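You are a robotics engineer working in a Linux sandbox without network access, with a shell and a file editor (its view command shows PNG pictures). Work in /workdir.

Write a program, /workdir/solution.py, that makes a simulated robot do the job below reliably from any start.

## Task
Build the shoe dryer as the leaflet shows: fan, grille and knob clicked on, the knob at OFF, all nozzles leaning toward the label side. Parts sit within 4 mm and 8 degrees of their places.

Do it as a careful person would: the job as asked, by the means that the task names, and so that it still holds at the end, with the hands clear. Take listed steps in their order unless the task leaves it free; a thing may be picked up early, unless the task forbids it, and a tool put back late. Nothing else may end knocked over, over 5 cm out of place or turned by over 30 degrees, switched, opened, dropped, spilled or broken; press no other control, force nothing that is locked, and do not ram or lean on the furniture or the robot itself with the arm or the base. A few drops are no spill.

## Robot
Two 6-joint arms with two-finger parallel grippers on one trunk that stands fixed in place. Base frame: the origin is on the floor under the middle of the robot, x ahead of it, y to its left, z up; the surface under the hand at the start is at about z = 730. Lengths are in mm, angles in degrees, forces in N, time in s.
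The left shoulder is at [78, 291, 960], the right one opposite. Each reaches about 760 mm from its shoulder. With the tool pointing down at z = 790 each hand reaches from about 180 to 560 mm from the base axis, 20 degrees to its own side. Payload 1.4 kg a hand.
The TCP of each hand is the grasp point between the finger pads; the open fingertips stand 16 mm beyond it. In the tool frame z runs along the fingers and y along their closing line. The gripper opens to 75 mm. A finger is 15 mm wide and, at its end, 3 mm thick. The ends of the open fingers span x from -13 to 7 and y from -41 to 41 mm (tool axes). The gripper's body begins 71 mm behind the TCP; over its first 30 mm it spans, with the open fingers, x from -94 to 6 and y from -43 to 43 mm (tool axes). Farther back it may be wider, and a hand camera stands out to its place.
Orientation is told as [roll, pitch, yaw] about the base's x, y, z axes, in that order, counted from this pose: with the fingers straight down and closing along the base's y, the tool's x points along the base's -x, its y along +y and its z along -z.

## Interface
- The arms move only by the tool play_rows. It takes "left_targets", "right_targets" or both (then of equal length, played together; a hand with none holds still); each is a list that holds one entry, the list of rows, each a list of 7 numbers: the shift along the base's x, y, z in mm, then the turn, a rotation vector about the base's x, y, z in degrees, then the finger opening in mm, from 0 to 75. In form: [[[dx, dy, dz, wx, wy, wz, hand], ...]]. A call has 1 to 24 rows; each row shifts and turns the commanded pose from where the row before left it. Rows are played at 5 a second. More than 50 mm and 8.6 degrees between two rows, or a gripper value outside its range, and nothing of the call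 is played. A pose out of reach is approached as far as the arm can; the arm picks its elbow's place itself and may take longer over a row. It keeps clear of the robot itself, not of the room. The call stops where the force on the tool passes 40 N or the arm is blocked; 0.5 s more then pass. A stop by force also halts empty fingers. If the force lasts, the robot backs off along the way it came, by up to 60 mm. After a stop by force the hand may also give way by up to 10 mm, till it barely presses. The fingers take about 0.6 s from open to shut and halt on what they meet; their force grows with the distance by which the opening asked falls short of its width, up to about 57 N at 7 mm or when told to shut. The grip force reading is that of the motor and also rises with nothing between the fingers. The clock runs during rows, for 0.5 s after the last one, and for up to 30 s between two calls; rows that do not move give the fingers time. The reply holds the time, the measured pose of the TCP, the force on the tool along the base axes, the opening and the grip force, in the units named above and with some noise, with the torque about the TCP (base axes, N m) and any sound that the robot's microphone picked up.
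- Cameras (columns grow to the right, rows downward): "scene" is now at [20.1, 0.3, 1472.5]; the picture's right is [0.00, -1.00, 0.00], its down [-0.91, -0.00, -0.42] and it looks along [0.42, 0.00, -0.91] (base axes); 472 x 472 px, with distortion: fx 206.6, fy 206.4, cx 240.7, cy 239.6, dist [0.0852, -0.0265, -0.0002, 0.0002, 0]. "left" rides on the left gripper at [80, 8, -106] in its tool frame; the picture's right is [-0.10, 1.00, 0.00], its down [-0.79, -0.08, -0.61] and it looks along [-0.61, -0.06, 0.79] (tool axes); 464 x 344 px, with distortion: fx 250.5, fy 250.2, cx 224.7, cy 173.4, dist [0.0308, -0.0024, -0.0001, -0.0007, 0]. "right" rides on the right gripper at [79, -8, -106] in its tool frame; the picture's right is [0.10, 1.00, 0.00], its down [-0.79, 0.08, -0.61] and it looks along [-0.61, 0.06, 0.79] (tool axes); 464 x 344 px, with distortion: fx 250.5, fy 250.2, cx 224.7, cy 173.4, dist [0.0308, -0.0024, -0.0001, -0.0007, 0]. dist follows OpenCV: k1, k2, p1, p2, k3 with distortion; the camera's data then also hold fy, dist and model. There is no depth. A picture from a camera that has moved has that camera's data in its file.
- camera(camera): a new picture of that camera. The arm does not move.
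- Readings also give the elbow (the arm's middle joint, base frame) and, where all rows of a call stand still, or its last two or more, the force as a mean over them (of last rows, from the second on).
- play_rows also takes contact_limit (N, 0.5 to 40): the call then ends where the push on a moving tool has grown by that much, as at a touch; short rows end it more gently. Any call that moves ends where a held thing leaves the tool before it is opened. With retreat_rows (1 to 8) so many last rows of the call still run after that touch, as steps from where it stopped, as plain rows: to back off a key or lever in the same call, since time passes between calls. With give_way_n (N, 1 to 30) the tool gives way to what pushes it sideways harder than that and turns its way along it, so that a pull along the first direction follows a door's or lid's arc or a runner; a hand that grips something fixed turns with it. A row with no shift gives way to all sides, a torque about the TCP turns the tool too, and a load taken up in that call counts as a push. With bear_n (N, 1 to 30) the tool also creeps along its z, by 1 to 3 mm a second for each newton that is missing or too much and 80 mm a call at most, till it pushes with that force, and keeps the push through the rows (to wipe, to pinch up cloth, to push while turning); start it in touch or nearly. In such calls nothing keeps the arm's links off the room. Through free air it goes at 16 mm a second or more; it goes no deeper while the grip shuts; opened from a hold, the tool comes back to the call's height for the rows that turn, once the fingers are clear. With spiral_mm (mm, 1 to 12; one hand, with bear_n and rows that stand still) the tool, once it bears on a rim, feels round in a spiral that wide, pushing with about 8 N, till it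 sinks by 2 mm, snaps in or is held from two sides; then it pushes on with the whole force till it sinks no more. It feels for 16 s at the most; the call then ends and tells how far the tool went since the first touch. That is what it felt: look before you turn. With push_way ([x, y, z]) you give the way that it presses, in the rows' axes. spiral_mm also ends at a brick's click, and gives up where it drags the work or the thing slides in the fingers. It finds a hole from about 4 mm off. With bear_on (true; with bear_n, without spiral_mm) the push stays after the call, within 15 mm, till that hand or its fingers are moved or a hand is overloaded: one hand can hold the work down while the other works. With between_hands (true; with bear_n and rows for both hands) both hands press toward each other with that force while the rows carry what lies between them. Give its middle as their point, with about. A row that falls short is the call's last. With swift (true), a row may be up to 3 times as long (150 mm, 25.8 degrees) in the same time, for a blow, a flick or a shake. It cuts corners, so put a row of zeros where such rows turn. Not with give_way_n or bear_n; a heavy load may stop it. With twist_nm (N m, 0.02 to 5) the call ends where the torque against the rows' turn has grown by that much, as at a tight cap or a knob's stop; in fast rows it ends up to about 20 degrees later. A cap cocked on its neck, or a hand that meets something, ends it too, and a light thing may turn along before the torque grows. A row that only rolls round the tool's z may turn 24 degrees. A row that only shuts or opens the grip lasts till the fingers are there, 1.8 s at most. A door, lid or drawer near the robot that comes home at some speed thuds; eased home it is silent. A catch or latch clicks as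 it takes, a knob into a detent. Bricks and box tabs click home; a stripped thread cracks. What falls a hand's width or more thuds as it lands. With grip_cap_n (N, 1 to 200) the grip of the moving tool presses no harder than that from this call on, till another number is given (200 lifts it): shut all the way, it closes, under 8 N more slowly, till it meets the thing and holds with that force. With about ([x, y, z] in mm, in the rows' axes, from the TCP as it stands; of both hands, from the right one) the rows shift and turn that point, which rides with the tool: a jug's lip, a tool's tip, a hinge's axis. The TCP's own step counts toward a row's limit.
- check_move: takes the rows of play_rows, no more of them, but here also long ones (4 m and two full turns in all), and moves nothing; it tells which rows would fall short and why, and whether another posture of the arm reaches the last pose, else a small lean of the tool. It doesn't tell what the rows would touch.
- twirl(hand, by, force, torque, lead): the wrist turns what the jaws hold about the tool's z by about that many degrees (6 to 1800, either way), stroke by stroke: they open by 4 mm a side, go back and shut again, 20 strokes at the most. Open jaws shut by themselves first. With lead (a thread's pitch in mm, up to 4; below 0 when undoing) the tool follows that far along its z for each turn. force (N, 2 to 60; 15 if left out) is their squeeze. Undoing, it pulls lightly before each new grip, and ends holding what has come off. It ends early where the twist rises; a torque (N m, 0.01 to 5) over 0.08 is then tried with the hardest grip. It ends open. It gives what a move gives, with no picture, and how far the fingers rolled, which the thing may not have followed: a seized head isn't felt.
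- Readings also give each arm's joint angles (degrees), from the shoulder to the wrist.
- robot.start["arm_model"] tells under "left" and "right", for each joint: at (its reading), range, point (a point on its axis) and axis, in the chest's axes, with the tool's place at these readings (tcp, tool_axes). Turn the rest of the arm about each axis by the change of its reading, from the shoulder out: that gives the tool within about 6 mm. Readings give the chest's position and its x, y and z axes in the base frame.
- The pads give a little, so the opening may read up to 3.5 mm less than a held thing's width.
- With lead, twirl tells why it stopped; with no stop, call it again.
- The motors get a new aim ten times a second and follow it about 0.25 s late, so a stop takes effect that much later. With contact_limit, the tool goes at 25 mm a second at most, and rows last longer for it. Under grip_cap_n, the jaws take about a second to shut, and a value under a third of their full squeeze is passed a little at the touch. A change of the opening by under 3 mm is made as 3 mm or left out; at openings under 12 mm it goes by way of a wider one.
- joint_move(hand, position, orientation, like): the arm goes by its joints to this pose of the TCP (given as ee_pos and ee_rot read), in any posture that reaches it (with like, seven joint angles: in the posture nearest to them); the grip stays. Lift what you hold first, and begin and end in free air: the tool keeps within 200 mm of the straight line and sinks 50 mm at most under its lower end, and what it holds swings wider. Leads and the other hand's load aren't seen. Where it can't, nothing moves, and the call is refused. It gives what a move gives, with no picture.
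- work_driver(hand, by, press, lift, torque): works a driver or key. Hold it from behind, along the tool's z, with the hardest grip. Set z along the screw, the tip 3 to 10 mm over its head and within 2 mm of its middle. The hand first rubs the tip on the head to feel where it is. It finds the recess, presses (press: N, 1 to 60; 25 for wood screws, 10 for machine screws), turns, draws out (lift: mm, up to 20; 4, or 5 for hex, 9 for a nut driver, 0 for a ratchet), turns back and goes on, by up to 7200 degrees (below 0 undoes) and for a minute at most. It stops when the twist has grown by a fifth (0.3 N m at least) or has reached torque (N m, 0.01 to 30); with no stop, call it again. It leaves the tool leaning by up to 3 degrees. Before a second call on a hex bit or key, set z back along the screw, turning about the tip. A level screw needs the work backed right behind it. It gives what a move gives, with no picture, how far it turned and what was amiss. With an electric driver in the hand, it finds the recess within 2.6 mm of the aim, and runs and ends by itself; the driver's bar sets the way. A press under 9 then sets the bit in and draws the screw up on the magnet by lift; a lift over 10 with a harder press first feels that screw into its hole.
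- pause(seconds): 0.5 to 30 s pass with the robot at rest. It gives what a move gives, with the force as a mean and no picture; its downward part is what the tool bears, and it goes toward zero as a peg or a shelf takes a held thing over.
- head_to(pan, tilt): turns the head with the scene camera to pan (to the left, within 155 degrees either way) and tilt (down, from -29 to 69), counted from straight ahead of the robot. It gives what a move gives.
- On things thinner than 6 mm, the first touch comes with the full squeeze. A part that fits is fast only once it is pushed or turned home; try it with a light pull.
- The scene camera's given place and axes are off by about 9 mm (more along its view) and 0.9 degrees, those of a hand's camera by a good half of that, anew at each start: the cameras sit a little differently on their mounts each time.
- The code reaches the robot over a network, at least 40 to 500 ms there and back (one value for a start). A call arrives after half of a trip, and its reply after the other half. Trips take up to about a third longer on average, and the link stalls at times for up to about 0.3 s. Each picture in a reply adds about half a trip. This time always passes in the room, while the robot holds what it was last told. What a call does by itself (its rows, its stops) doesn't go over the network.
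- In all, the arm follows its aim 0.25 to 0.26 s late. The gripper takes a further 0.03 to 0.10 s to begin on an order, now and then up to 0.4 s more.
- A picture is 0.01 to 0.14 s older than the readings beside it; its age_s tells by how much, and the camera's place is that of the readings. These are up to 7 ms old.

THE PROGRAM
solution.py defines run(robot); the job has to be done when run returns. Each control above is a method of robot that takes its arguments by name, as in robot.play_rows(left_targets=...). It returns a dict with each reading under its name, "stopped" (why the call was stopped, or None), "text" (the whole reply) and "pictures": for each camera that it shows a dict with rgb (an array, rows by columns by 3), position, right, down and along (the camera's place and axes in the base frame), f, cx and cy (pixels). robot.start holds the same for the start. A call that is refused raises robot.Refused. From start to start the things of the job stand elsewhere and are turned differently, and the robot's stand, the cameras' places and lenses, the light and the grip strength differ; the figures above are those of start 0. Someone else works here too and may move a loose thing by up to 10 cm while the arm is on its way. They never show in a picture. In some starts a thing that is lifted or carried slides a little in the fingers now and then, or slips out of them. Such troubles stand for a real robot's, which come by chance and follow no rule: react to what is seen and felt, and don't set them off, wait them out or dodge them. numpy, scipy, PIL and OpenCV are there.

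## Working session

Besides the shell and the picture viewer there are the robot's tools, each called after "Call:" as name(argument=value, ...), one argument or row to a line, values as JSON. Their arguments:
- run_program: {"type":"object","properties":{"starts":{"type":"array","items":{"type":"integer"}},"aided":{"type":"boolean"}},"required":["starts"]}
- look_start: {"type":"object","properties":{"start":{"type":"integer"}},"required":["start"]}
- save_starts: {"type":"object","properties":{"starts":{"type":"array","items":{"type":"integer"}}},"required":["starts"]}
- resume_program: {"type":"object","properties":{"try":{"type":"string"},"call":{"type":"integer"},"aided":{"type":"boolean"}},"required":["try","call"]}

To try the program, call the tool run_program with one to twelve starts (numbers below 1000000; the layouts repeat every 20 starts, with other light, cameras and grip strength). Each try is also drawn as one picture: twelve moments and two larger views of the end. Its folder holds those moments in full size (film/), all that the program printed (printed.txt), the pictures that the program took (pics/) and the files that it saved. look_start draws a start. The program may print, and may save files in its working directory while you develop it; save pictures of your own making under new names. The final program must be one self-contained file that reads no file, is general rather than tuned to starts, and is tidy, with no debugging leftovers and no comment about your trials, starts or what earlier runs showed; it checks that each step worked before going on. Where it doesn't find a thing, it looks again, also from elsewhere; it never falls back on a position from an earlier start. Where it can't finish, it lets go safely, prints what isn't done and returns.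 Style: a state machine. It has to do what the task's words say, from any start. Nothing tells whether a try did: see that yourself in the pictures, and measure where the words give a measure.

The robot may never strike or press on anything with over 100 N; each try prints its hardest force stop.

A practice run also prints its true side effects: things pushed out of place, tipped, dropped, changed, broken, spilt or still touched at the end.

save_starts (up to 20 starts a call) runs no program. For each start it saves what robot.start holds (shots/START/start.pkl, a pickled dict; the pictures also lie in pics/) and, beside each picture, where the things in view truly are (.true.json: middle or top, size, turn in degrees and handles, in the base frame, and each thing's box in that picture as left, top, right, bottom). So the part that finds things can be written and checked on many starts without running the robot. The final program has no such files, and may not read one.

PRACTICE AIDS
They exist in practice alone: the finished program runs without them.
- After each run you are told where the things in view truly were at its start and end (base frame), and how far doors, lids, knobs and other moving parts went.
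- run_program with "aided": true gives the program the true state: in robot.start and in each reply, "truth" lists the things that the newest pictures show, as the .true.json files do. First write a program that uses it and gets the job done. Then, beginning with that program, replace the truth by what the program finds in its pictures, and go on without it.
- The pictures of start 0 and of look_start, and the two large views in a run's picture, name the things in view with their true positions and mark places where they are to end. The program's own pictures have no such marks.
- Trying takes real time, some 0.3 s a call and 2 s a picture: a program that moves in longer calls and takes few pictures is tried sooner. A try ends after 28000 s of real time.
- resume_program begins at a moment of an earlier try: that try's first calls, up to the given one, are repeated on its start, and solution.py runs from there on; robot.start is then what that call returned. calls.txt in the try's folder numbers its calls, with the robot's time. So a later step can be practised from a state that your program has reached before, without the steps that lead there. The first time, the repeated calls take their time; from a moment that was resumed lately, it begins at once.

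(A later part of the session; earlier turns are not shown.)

```bash
cd /workdir; wc -l src/*.py; ls dev; ls runs | tail -20; nproc
```

```text
   180 src/a_geometry.py
   132 src/b_mesh.py
   124 src/c_fixtures.py
   258 src/d_vision.py
   221 src/e_rig.py
   255 src/f_parts.py
   136 src/g_world.py
   246 src/h_arm.py
   240 src/i_eyes.py
   186 src/i_find.py
   172 src/j_plan.py
   257 src/k_hands.py
   251 src/l_job.py
   143 src/z_dev.py
  2801 total
__pycache__
ba.py
base2.pkl
cal2.py
dbg.py
ed.py
ex.py
experiment.txt
finger.pkl
free.pkl
hp.py
kin.py
layout.txt
lib.py
mont.py
n.txt
noz.pkl
noz2.pkl
offs.txt
puts.py
resume.txt
scenes.py
see.py
setbacks.txt
sh.py
sol_exp1.py
sol_exp2.py
sol_exp3.py
sol_exp4.py
sol_exp5.py
sol_survey.py
t1.py
t10.py
t11.py
t12.py
t13.py
t14.py
t15.py
t16.py
t17.py
t18.py
t19.py
t2.py
t20.py
t21.py
t22.py
t23.py
t24.py
t25.py
t26.py
t27.py
t28.py
t29.py
t3.py
t30.py
t31.py
t32.py
t33.py
t34.py
t35.py
t36.py
t37.py
t4.py
t40.py
t41.py
t42.py
t43.py
t44.py
t45.py
t46.py
t47.py
t48.py
t49.py
t5.py
t50.py
t51.py
t52.py
t53.py
t54.py
t55.py
t56.py
t6.py
t7.py
t8.py
t9.py
x1.py
x2.py
zoom.py
035_start11
036_start11
037_start10
037_start18
038_start1
038_start12
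038_start18
038_start4
039_start17
039_start19
039_start6
039_start9
040_start4
040_start9
041_start20
041_start21
041_start22
041_start23
041_start25
041_start27
2
```

```bash
cd /workdir; cat src/d_vision.py src/i_eyes.py
```

```text
# ---------------------------------------------------------------- pictures and shape fitting

VENT_SLOT = cv2.getStructuringElement(cv2.MORPH_ELLIPSE, (9, 9))


def ramp(value, low, high):
    return np.clip((value - low) / (high - low), 0, 1)


class Picture:
    """One camera picture with its lens model, its pose T and the pixels that the robot covers."""

    def __init__(self, camera, data, opening=None):
        self.camera, self.opening = camera, opening
        self.raw = np.asarray(data["rgb"])[..., :3]
        self.image = cv2.GaussianBlur(self.raw.astype(np.float32), (0, 0), 0.7)
        self.height, self.width = self.raw.shape[:2]
        self.focal = np.array([data["f"], data.get("fy", data["f"])], float)
        self.middle = np.array([data["cx"], data["cy"]], float)
        self.lens = np.array(data.get("dist", np.zeros(5)), float)
        u, _, v = np.linalg.svd(np.c_[data["right"], data["down"], data["along"]])
        self.told = self.T = pose(u @ v, data["position"])
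        self.blind = np.zeros((self.height, self.width), np.uint8)
        self.tones, self.bright, self.joints = {}, None, None

    def pixel(self, points):
        """Projects points given in the camera's frame."""
        flat = points[..., :2] / np.maximum(points[..., 2:], 1.0)
        x, y = flat[..., 0], flat[..., 1]
        k1, k2, p1, p2 = self.lens[:4]
        r = np.minimum(x * x + y * y, 2.6)
        gain = 1 + k1 * r + k2 * r * r
        bent = np.stack([x * gain + 2 * p1 * x * y + p2 * (r + 2 * x * x),
                         y * gain + p1 * (r + 2 * y * y) + 2 * p2 * x * y], -1)
        return bent * self.focal + self.middle

    def project(self, points):
        return self.pixel(move(inv(self.T), points))

    def on_level(self, uv, z):
        """Where the rays through pixels meet the level plane at height z."""
        uv = np.asarray(uv, float)
        ray = np.concatenate([(uv - self.middle) / self.focal, np.ones(uv.shape[:-1] + (1,))], -1) * 100
        for _ in range(6):
            ray[..., :2] += (uv - self.pixel(ray)) / self.focal * 90
        ray = ray @ self.T[:3, :3].T
        return self.T[:3, 3] + ray * ((z - self.T[2, 3]) / np.minimum(ray[..., 2:], -1.0))

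    @staticmethod
    def sample(image, uv):
        return cv2.remap(image, uv.astype(np.float32), None, cv2.INTER_LINEAR, borderMode=cv2.BORDER_REPLICATE)

    def sees(self, uv, border=2):
        inside = ((uv > border) & (uv < [self.width - 1 - border, self.height - 1 - border])).all(-1)
        index = np.round(uv * inside[..., None]).astype(int)
        return inside & (self.blind[index[..., 1], index[..., 0]] == 0)

    def cover(self, T, pieces, grow=0):
        """Mask of convex pieces whose frame has the pose T in the camera."""
        mask = np.zeros_like(self.blind)
        for piece in pieces:
            points = move(T, piece)
            points = points[points[:, 2] > 5]
            if len(points) > 2:
                uv = np.clip(self.pixel(points), -4000, 4000)
                cv2.fillConvexPoly(mask, cv2.convexHull(np.round(uv * 8).astype(np.int32)), 1, shift=3)
        return cv2.dilate(mask, np.ones((2 * grow + 1,) * 2, np.uint8)) if grow else mask

    def cover_beads(self, centres, radii):
        """Mask of spheres in the room."""
        mask, centres = np.zeros_like(self.blind), move(inv(self.T), centres)
        for centre, radius in zip(centres, radii):
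            if centre[2] > radius / 2 and norm(centre[:2]) < 1.7 * centre[2] + 2 * radius:
                rim = unit(oval(1, 1, 0, count=12) @ turn_onto(UP, centre).T) * radius + centre
                mask |= self.cover(np.eye(4), [rim])
        return mask

    def white_at(self, points):
        """The colour of the brighter pixels among those that show these points."""
        uv = self.project(points)
        colours = self.sample(self.image, uv[None])[0][self.sees(uv)]
        return np.median(colours[colours[:, 1] >= np.percentile(colours[:, 1], 60)], 0)

    def shade(self, white):
        """Works out how much each pixel is like each colour of the job."""
        light = np.log((self.image + 4) / (white + 4)).astype(np.float32)
        red, blue = light[..., 0] - light[..., 1], light[..., 2] - light[..., 1]
        bright, warm = np.exp(light[..., 1]), red - blue
        tint = warm * ramp(bright, 0.02, 0.33)
        neutral, orange = ramp(tint, 0.25, 0.08) * ramp(tint, -0.55, -0.3), ramp(red, 0.36, 0.56)
        self.bright = bright
        if self.camera in SIDE:
            orange = cv2.morphologyEx(orange, cv2.MORPH_CLOSE, VENT_SLOT)
        self.tones = {"white": neutral * ramp(bright, 0.45, 0.75), "dark": neutral * ramp(bright, 0.95, 0.65),
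                      "orange": orange, "blue": ramp(warm, -0.3, -0.7),
                      "wood": ramp(-blue - red, -0.02, 0.1) * ramp(warm, 0.2, 0.35) * (1 - orange)}

    def find_edges(self, uv, normals, rim, reach, colour):
        """Offset along each normal to the likeliest edge, and that edge's strength."""
        offsets = np.arange(-np.ceil(reach) - 2, np.ceil(reach) + 2.1, 0.5)
        line = uv[:, None] + normals[:, None] * offsets[:, None]
        along = (normals[:, ::-1] * [1, -1])[:, None]
        colours = sum(self.sample(self.image, line + k * along) for k in (-1, 0, 1)) / 3
        slope = norm(colours[:, 2:] - colours[:, :-2])
        before, here, after = slope[:, 2:-4], slope[:, 3:-3], slope[:, 4:-2]
        offsets = offsets[4:-4]
        score = (here >= before) & (here > after) & self.sees(line[:, 4:-4])
        score = score * np.sqrt(here) * np.exp(-0.5 * (offsets / (0.6 * reach)) ** 2)
        fitting = np.ones_like(score)
        if colour in self.tones:
            tone = self.sample(self.tones[colour], line)
            fitting = np.where(rim[:, None], ramp(tone[:, :-8] - tone[:, 8:], -0.1, 0.3), 1)
        rows, best = np.arange(len(uv)), (score * fitting).argmax(1)
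        before, here, after = before[rows, best], here[rows, best], after[rows, best]
        offset = offsets[best] + 0.25 * (before - after) / np.minimum(before - 2 * here + after, -1e-3)
        return offset, here * fitting[rows, best] * (score[rows, best] > 0)


class Match:
    """The edges of meshes, posed at T in a picture's camera, paired with edges of the picture."""

    def __init__(self, picture, meshes, T, reach, others=(), select=None, spacing=3.0):
        self.picture = picture
        eye, rows = inv(T)[:3, 3], []
        for mesh in meshes:
            points, normals, rim = mesh.outline(eye, spacing / picture.focal[0])
            in_camera = move(T, points)
            uv = picture.pixel(in_camera)
            use = picture.sees(uv) & (in_camera[:, 2] > 20) & ((points[:, 2] <= mesh.vague[0]) | (points[:, 2] >= mesh.vague[1]))
            if select is not None:
                use &= select(points, rim)
            for other, place in [*others, *((m, T) for m in meshes if m is not mesh)]:
                back = inv(place)
                use[use] = ~other.hides(back[:3, 3], move(back, in_camera[use]))
            self.last = mesh.last[0][use], mesh.last[1][use]  # DEV
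            if use.any():
                uv, rim = uv[use], rim[use]
                across = unit(picture.pixel(move(T, points[use] + 0.3 * normals[use])) - uv)
                offset, strength = picture.find_edges(uv, across, rim, reach, mesh.colour)
                rows.append(np.c_[points[use], across, uv + across * offset[:, None], ramp(strength, 3, 13), rim])
        table = np.vstack(rows) if rows else np.zeros((0, 9))
        self.points, self.across, self.found = table[:, :3], table[:, 3:5], table[:, 5:7]
        self.weight, self.rim = table[:, 7], table[:, 8] > 0

    def miss(self, T, swell=0.0):
        """Pixels by which the edges lie beyond the picture's, with the silhouette swollen by so many."""
        return dot(self.across, self.picture.pixel(move(T, self.points)) - self.found) + swell * self.rim

    def slopes(self, T):
        """How each miss changes with a small twist of the meshes' frame."""
        points = move(T, self.points)
        pull = self.across * self.picture.focal / points[:, 2:]
        pull = np.c_[pull, -dot(pull, points[:, :2]) / points[:, 2]] @ T[:3, :3]
        return np.c_[pull, np.radians(np.cross(self.points, pull))]

    def hits(self, T, swell=0.0):
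        """How well each silhouette point lies on an edge of the picture."""
        return (ramp(self.weight, 0, 0.3) * (abs(self.miss(T, swell)) < 1))[self.rim]

    def tones(self, T, colour):
        """How much of a colour there is just inside each silhouette point."""
        inside = self.picture.pixel(move(T, self.points[self.rim])) - 2.5 * self.across[self.rim]
        return self.picture.sample(self.picture.tones[colour], inside[None])[0] if len(inside) else np.zeros(0)


class Fit:
    """Refines the pose of meshes against the edges of one or more views.

    A view is (picture, pose of the outer frame in its camera, other meshes posed in that camera,
    slack), where slack is how far that camera's place may be off. Blur may also swell or shrink
    each silhouette a little. The doubt is a covariance of twists of the meshes' own frame about
    the prior pose.
    """

    SWELL = 0.4

    def __init__(self, views, meshes, start, doubt, reaches=(6, 4, 3, 2, 2), prior=None, select=None):
        self.T, prior = start, start if prior is None else prior
        stiffness = np.linalg.inv(doubt)
        slips = np.zeros((len(views), 4))
        for reach in reaches:
            matches = [Match(picture, meshes, shifted(frame @ self.T, slip[:3]), reach, others, select)
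                       for (picture, frame, others, _), slip in zip(views, slips)]
            for sharpen in (3, 5, 8):
                self._improve(views, matches, slips, max(0.4, reach / sharpen), prior, stiffness)
        self.matches = [(match, shifted(view[1] @ self.T, slip[:3]), slip[3]) for view, match, slip in zip(views, matches, slips)]
        self.hits = np.concatenate([match.hits(T, swell) for match, T, swell in self.matches])
        self.count, self.quality = len(self.hits), self.hits.sum() / max(len(self.hits), 1)
        self.doubt = np.linalg.inv(self.information + stiffness)

    def merit(self, colour):
        """Silhouette points that lie on an edge, less those that neither do nor have the colour."""
        tones = np.concatenate([match.tones(T, colour) for match, T, _ in self.matches])
        return np.sum(self.hits - 1.5 * (1 - self.hits) * (1 - tones))

    def _improve(self, views, matches, slips, sigma, prior, stiffness):
        self.information, gradient, couplings = np.zeros((6, 6)), np.zeros(6), []
        for (_, frame, _, slack), match, slip in zip(views, matches, slips):
            T, tight = shifted(frame @ self.T, slip[:3]), np.array([slack, slack, slack, self.SWELL]) ** -2
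            miss, slopes = match.miss(T, slip[3]), match.slopes(T)
            weight = match.weight / (1 + (miss / sigma) ** 2) ** 1.5 / (2 * sigma) ** 2
            slopes = np.c_[slopes, slopes[:, :3] @ T[:3, :3].T, match.rim]
            H, g = slopes.T @ (slopes * weight[:, None]), slopes.T @ (weight * miss)
            give = np.linalg.inv(H[6:, 6:] + np.diag(tight))
            own = give @ (g[6:] + slip * tight)
            self.information += H[:6, :6] - H[:6, 6:] @ give @ H[6:, :6]
            gradient += g[:6] - H[:6, 6:] @ own
            couplings.append((own, give @ H[6:, :6]))
        step = -np.linalg.solve(self.information + stiffness, gradient + stiffness @ untwist(inv(prior) @ self.T))
        self.T = self.T @ twist(step)
        for slip, (own, coupling) in zip(slips, couplings):
            slip -= own + coupling @ step


def spread(*sigmas):
    return np.diag(np.array(sigmas, float) ** 2)


def spread_about(point, *sigmas):
    """Covariance of twists whose turns go about a point."""
    lever = np.eye(6)
    lever[:3, 3:] = np.radians(np.cross(point, np.eye(3)).T)
    return lever @ spread(*sigmas) @ lever.T


def spread_in_room(T, point, *sigmas):
    """Covariance of twists of a frame at T, from shifts and turns about a point along the outer axes."""
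    turn, lever = np.kron(np.eye(2), T[:3, :3].T), np.eye(6)
    lever[:3, 3:] = np.radians(np.cross(point, np.eye(3)).T)
    return lever @ turn @ spread(*sigmas) @ turn.T @ lever.T


def outline_scores(picture, meshes, T, poses, blur=2.5):
    """For poses near T: how steeply each mesh's colour falls off across its silhouette."""
    scores = []
    for mesh in meshes:
        points, normals, rim = mesh.outline(inv(T)[:3, 3], 7 / picture.focal[0])
        use = rim & (move(T, points)[:, 2] > 20)
        points, normals = points[use], normals[use]
        if len(points):
            across = unit(picture.pixel(move(T, points + 0.3 * normals)) - picture.pixel(move(T, points)))
            tone = cv2.GaussianBlur(picture.tones[mesh.colour], (0, 0), blur)
            slope = np.dstack([cv2.Sobel(tone, cv2.CV_32F, 1, 0), cv2.Sobel(tone, cv2.CV_32F, 0, 1)]) * blur / 8
            slope[picture.blind > 0] = 0
            found = cv2.remap(slope, picture.pixel(move(poses, points)).astype(np.float32), None, cv2.INTER_LINEAR)
            scores.append(np.tanh(-dot(found, across) / 0.12).sum(1))
    return sum(scores, np.zeros(len(poses)))


def search_pose(picture, meshes, T, doubt, rng, rounds=3, count=1500):
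    """The pose about T, within the doubt, whose silhouette suits the picture best."""
    best, scale = np.zeros((1, 6)), 1.0
    for _ in range(rounds):
        noise = rng.multivariate_normal(np.zeros(6), doubt, count, method="eigh")
        tries = np.vstack([best, best[rng.integers(len(best), size=count)] + scale * noise])
        scores = outline_scores(picture, meshes, T, T @ twist(tries), 1.5 + 2.5 * scale)
        best, scale = tries[np.argsort(-scores)[:12]], scale * 0.4
    return T @ twist(best[0])
# ---------------------------------------------------------------- looking


class Eyes:
    """Takes pictures, masks the robot in them, and keeps the calibration up to date from them."""

    def __init__(self, robot, world, arms, rng):
        self.robot, self.world, self.rig, self.arms, self.rng = robot, world, world.rig, arms, rng
        self.white = {}

    def shoot(self, camera):
        picture = Picture(camera, self.robot.camera(camera=camera)["pictures"][camera])
        picture.postures = {side: arm.joints for side, arm in self.arms.items() if side != camera}
        if camera in SIDE:
            picture.opening = self.arms[camera].width
            picture.joints = inverse(camera, picture.told @ inv(self.rig.told_mount[camera]))
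        self.prepare(picture)
        return picture

    def prepare(self, picture):
        """Gives a picture its best known pose, its mask and its tones."""
        picture.T = self.rig.camera(picture)
        edges = [np.linspace(a, b, 40) for a, b in itertools.combinations(TRUNK.verts, 2)]
        blind = picture.cover(inv(picture.T), [np.vstack(edges)])
        for side, q in picture.postures.items():
            hand = move(self.rig.tool(side, q), [(-30, y, z) for y in (-35, 35) for z in (-15, -70)] + [(-44, 0, -150), (70, 0, -112)])
            blind |= picture.cover_beads(*self.rig.links(side, q)) | picture.cover_beads(hand, np.full(len(hand), 60))
        if picture.camera in SIDE:
            blind |= picture.cover(inv(self.rig.mount[picture.camera]), gripper_pieces(picture.opening), grow=3)
        picture.blind = blind
        if picture.camera in self.white:
            picture.shade(self.white[picture.camera])

    def balance(self, picture):
        """Takes a camera's white from the top of the base."""
        top = box(np.arange(-110, 111, 10), np.arange(-60, 61, 10), [BASE_TOP])
        self.white[picture.camera] = picture.white_at(move(self.rig.place("base"), top))
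        picture.shade(self.white[picture.camera])

    def screens(self, picture, skip=()):
        """The meshes that can hide things in a picture, posed in its camera."""
        back = inv(picture.T)
        found = [(FIXTURES[name].meshes[0], back @ self.rig.place(name)) for name in ("base", "board") if name not in skip]
        return found + [(part.kind.meshes[0], back @ part.T) for part in self.world.parts
                        if part.T is not None and part not in skip]

    def learn(self, picture, names=("base", "board"), more=()):
        """Updates the calibration from the fixtures in a picture; tells for each whether it fitted."""
        self.rig.drift(picture)
        results = {}
        for name in names:
            results[name] = self.rig.observe(picture, name, [*self.screens(picture, [name]), *more], self.rng)
            picture.T = self.rig.camera(picture)
            self.world.carry_fitted()
            if results[name] is not None: picture.notes = getattr(picture, 'notes', []) + [(results[name], *self.rig.note)]  # DEV
        return results

    def fit_loose(self, kind, T, pictures, skip=()):
        """Fits a loose part near T to the nearest pictures that show it; returns how well, and its pose."""
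        views, shares = [], []
        for picture in sorted(pictures, key=lambda picture: norm(picture.T[:3, 3] - T[:3, 3])):
            screens = self.screens(picture, skip)
            shown, share = coverage(picture, kind, T, screens)
            if shown > 0.45 and len(views) < 5:
                views.append((picture, inv(picture.T), screens, 0.8))
                shares.append(share)
        if not views:
            return 0.0, T
        fit = Fit(views, kind.meshes, T, spread_in_room(T, kind.centre, 6, 6, 4, 10, 10, 12))
        rest, askew = kind.nearest_rest(fit.T)
        rest = self.world.grounded(kind, rest)
        if askew < 12 and abs(rest[2, 3] - fit.T[2, 3]) < 6:
            flat = Fit(views, kind.meshes, rest, spread_in_room(rest, kind.centre, 3, 3, 0.8, 0.5, 0.5, 6), (3, 2, 2))
            fit = flat if flat.quality > fit.quality - 0.05 else fit
        share = np.mean([coverage(picture, kind, fit.T, screens)[1] for picture, _, screens, _ in views])
        floating = abs(self.world.grounded(kind, fit.T)[2, 3] - fit.T[2, 3])
        return fit.quality * ramp(share, 0.35, 0.75) * ramp(floating, 22, 5) * ramp(fit.count, 0, 60), fit.T

    def refit(self, picture, part, *doubt):
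        """Fits a part anew where it should be, within shifts and turns along the room's axes; tells whether it is there."""
        kind, screens, back = part.kind, self.screens(picture, [part]), inv(picture.T)
        doubt, views = spread_in_room(part.T, kind.centre, *doubt), [(picture, back, screens, 0.01)]
        fit = Fit(views, kind.meshes, part.T, doubt)
        if fit.quality < 0.65:
            start = picture.T @ search_pose(picture, kind.meshes, back @ part.T, 3 * doubt, self.rng)
            fit = max(fit, Fit(views, kind.meshes, start, 3 * doubt, prior=part.T), key=lambda fit: fit.quality)
        there = fit.quality > 0.4 and coverage(picture, kind, fit.T, screens)[1] > 0.55
        print('    refit', kind.name, there, fit.count, round(fit.quality, 2), step_between(part.T, fit.T).round(1), round(fit.matches[0][2], 2), file=LOG)  # DEV
        show(picture, [(kind.meshes, back @ fit.T)], kind.name)  # DEV
        if there:
            part.T = with_line(fit.T, [picture])[0] if kind is KNOB else fit.T
        return there

    def see_hold(self, arm, *doubt, spin=0.0):
        """Fits the held part anew in a picture of its hand; returns that picture, or None if nothing fits.

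        The doubt is along and about the tool's axes, the spin about the part's own. A part may also have
        slid down between the pads, or swung; such a pose must be clearly the better one.
        """
        picture, hold = self.shoot(arm.side), arm.held
        kind, back, masked = hold.part.kind, inv(self.rig.mount[arm.side]), copy.copy(picture)
        own = picture.cover(back @ hold.T, [hull.verts for hull in kind.hulls], grow=4)
        masked.blind = picture.blind | (picture.cover(inv(picture.T) @ self.rig.place("base"), HOLES, grow=2) > own)
        views, pads, down = [(masked, back, (), 0.01)], move(inv(hold.T), (0, 0, 9)), -arm.tool[2, :3] * (1, 0, 1)

        def score(fit):
            return fit.merit(kind.colour) - min(norm(step_between(hold.T @ pose(p=pads), fit.T @ pose(p=pads))) / 3, 4)

        near = spread_in_room(hold.T, pads, *doubt) + spread(0, 0, 0, 0, 0, spin)
        fit, slid = Fit(views, kind.meshes, hold.T, near), shifted(hold.T, np.array([[2.5], [5], [7.5], [10], [14]]) * down)
        log = [round(float(fit.merit(kind.colour)) / max(fit.count, 1), 2)]  # DEV
        for slide, turn, count, enough in ((2, 0, 0, 0.9), (4, 10, 10, 0.75), (8, 35, 40, 0.55)):
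            if fit.merit(kind.colour) < enough * fit.count:
                wide = near + spread_in_room(hold.T, pads, slide, 0, slide, turn / 12, turn, turn / 12) + spread(0, 0, 0, 0, 0, spin)
                starts = slid[self.rng.integers(3, size=count)] @ twist(self.rng.multivariate_normal(np.zeros(6), wide / 2, count, method="eigh"))
                outlined = [hold.T, inv(back) @ search_pose(masked, kind.meshes, back @ hold.T, wide, self.rng)]
                fits = [Fit(views, kind.meshes, start, wide, prior=slid[1] if count else start) for start in ([*starts, *outlined] if count else slid)]
                other = max(fits, key=score)
                log.append(round(float(other.merit(kind.colour)) / max(fit.count, 1), 2))  # DEV
                fit = other if score(other) > score(fit) + 3 + 0.03 * fit.count else fit
        print('    hold', fit.count, round(fit.quality, 2), log, step_between(hold.T @ pose(p=pads), fit.T @ pose(p=pads)).round(1), round(fit.matches[0][2], 2), file=LOG)  # DEV
        if fit.merit(kind.colour) <= 0:
            show(picture, [(kind.meshes, back @ fit.T)], 'not held')  # DEV
            return None
        hold.T = fit.T
        if kind is KNOB:
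            hold.T = inv(picture.T @ back) @ with_line(picture.T @ back @ fit.T, [picture])[0]
        return picture

    def miss_parts(self, picture):
        """Loses the loose parts that a picture should show and does not."""
        for part in self.world.parts:
            if part.T is not None and part.fitted is None:
                shown, share = coverage(picture, part.kind, part.T, self.screens(picture, [part]))
                if shown > 0.6 and share < 0.3:
                    print('  gone', part.kind.name, picture.camera, round(shown, 2), round(share, 2))  # DEV
                    part.lose()

    def orient_knob(self, knob, pictures):
        """Finds which end of the knob bears the line, and where it points; an unseen line is on the lower end."""
        ends = sorted((knob.T, knob.T @ pose(rx(180), KNOB.height * UP)), key=lambda T: -T[2, 2])
        for looked_at in (None, *(end for end in ends if end[2, 2] > -0.5)):
            for side in sorted(SIDE, key=lambda side: -SIDE[side] * knob.centre[1]) if looked_at is not None else ():
                self.arms[OTHER[side]].park()
                if self.arms[side].go_view(knob.centre, (200, 400), lambda _, cameras: norm(cameras[:, :3, 3] - knob.centre) / 10
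                                           + angle_between(cameras[:, :3, 3] - knob.centre, looked_at[:3, 2]), (25, 88), [knob, "board"]):
                    pictures = [*pictures, self.shoot(side)]
                    self.learn(pictures[-1])
                    break
            T, contrast = max((with_line(end, pictures) for end in ends), key=lambda reading: reading[1])
            if contrast > LINE_CONTRAST:
                knob.T = T
                return
        knob.T = ends[1]

    def find_base(self, picture):
        """Finds the base anew in a picture of the scene camera, unless it turns out to be where it was."""
        state, doubt = self.rig.state.copy(), self.rig.doubt.copy()
        self.rig.put("base", search_base(picture, self.rig.level))
        self.world.carry_fitted()
        if not self.learn(picture, ["base"])["base"]:
            self.rig.state, self.rig.doubt = state, doubt
            self.world.carry_fitted()

    def scan(self, targets, wanted=3):
        """Near pictures that show each target from several directions."""
        pictures, ways = [], [[] for _ in targets]

        def novelty(i, eyes):
            return np.min([*(angle_between(eyes - targets[i], way) for way in ways[i]), np.full(len(eyes), 50)], 0)

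        def cost(postures, cameras):
            eyes, points = cameras[:, :3, 3], move(inv(cameras), targets)
            x, y = points[..., 0] / points[..., 2], points[..., 1] / points[..., 2]
            worth = ((abs(x) < 0.65) & (abs(y + 0.28) < 0.25) & (points[..., 2] > 0)) * ramp(norm(points), 430, 230)
            gain = sum(worth[:, i] * novelty(i, eyes) * (1 + (i == index)) for i in range(len(targets)) if len(ways[i]) < wanted)
            return 0.05 * norm(postures - arm.joints) - gain

        for index in np.argsort(-targets[:, 1]):
            sides = sorted(SIDE, key=lambda side: -SIDE[side] * targets[index, 1])
            for _ in range(wanted):
                for arm in map(self.arms.get, sides if len(ways[index]) < wanted else ()):
                    self.arms[OTHER[arm.side]].park()
                    if arm.go_view(targets[index], (200, 420), cost, (38, 88), ["board"]):
                        picture = self.shoot(arm.side)
                        self.learn(picture)
                        self.miss_parts(picture)
                        pictures.append(picture)
                        eye = picture.T[:3, 3]
                        shown = picture.sees(picture.project(targets), 22) & (norm(targets - eye) < 400)
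                        for i in np.flatnonzero(shown & ~behind_base(self.rig, eye, targets)):
                            ways[i] += [eye - targets[i]] * int(novelty(i, eye[None])[0] > 18)
                        break
        return pictures

    def find_fixtures(self):
        """Finds the base, the board and the leaflet in a new picture of the scene camera."""
        picture = self.shoot("scene")
        middle = plan_points(self.rig.level + BASE_TOP)[40:150:2, 100:280:2].reshape(-1, 3)
        uv = picture.project(middle)
        colours = picture.sample(picture.image, uv[None])[0][picture.sees(uv)]
        picture.shade(np.median(colours[np.argsort(colours.min(1))[-len(colours) // 20:]], 0))
        self.rig.put("base", search_base(picture, self.rig.level))
        self.balance(picture)
        self.rig.put("board", search_board(picture, self.rig.level))
        self.rig.put("leaflet", search_leaflet(picture, self.rig.level))
        results = self.learn(picture, ("board", "base", "leaflet"))
        self.world.table = search_table(picture, self.rig.level, self.rig.place("board"))
        return picture, results

    def survey(self, side):
        """Pictures of the base and of this arm's half of the table, from postures that differ widely."""
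        arm, pictures = self.arms[side], []
        base, board = self.rig.place("base")[:3, 3], self.rig.place("board")[:3, 3]
        spots = [(-110, 60), (-90, 260), (-60, 440), (130, 420), (170, 200), (20, 250)]
        targets = [base + BASE_TOP * UP] * 3 + [board + [x, y * SIDE[side], 25] for x, y in spots]

        def cost(postures, cameras):
            novelty = [norm((postures - picture.joints) * [1, 1, 1, 1, 1, 0.6]) for picture in pictures]
            return norm(cameras[:, :3, 3] - target) / 6 + 0.1 * abs(postures[:, 5]) - np.min([*novelty, np.full(len(cameras), 55)], 0)

        for target in targets:
            if not arm.go_view(target, (220, 460), cost, (40, 88), skip=["base", "board"]):
                continue
            picture = self.shoot(side)
            if not pictures:
                self.balance(picture)
                if not self.rig.fit_mount(side, [picture], self.rng):
                    continue
                self.prepare(picture)
            self.learn(picture)
            pictures.append(picture)
        return pictures

    def review(self, pictures):
        """Goes through the survey's pictures once more, now that the estimates are close."""
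        for picture in pictures:
            self.rig.last_joints = {side: np.full(6, 1e3) for side in SIDE}
            self.prepare(picture)
            self.learn(picture, ("board", "base", "leaflet") if picture.camera == "scene" else ("base", "board"))
```

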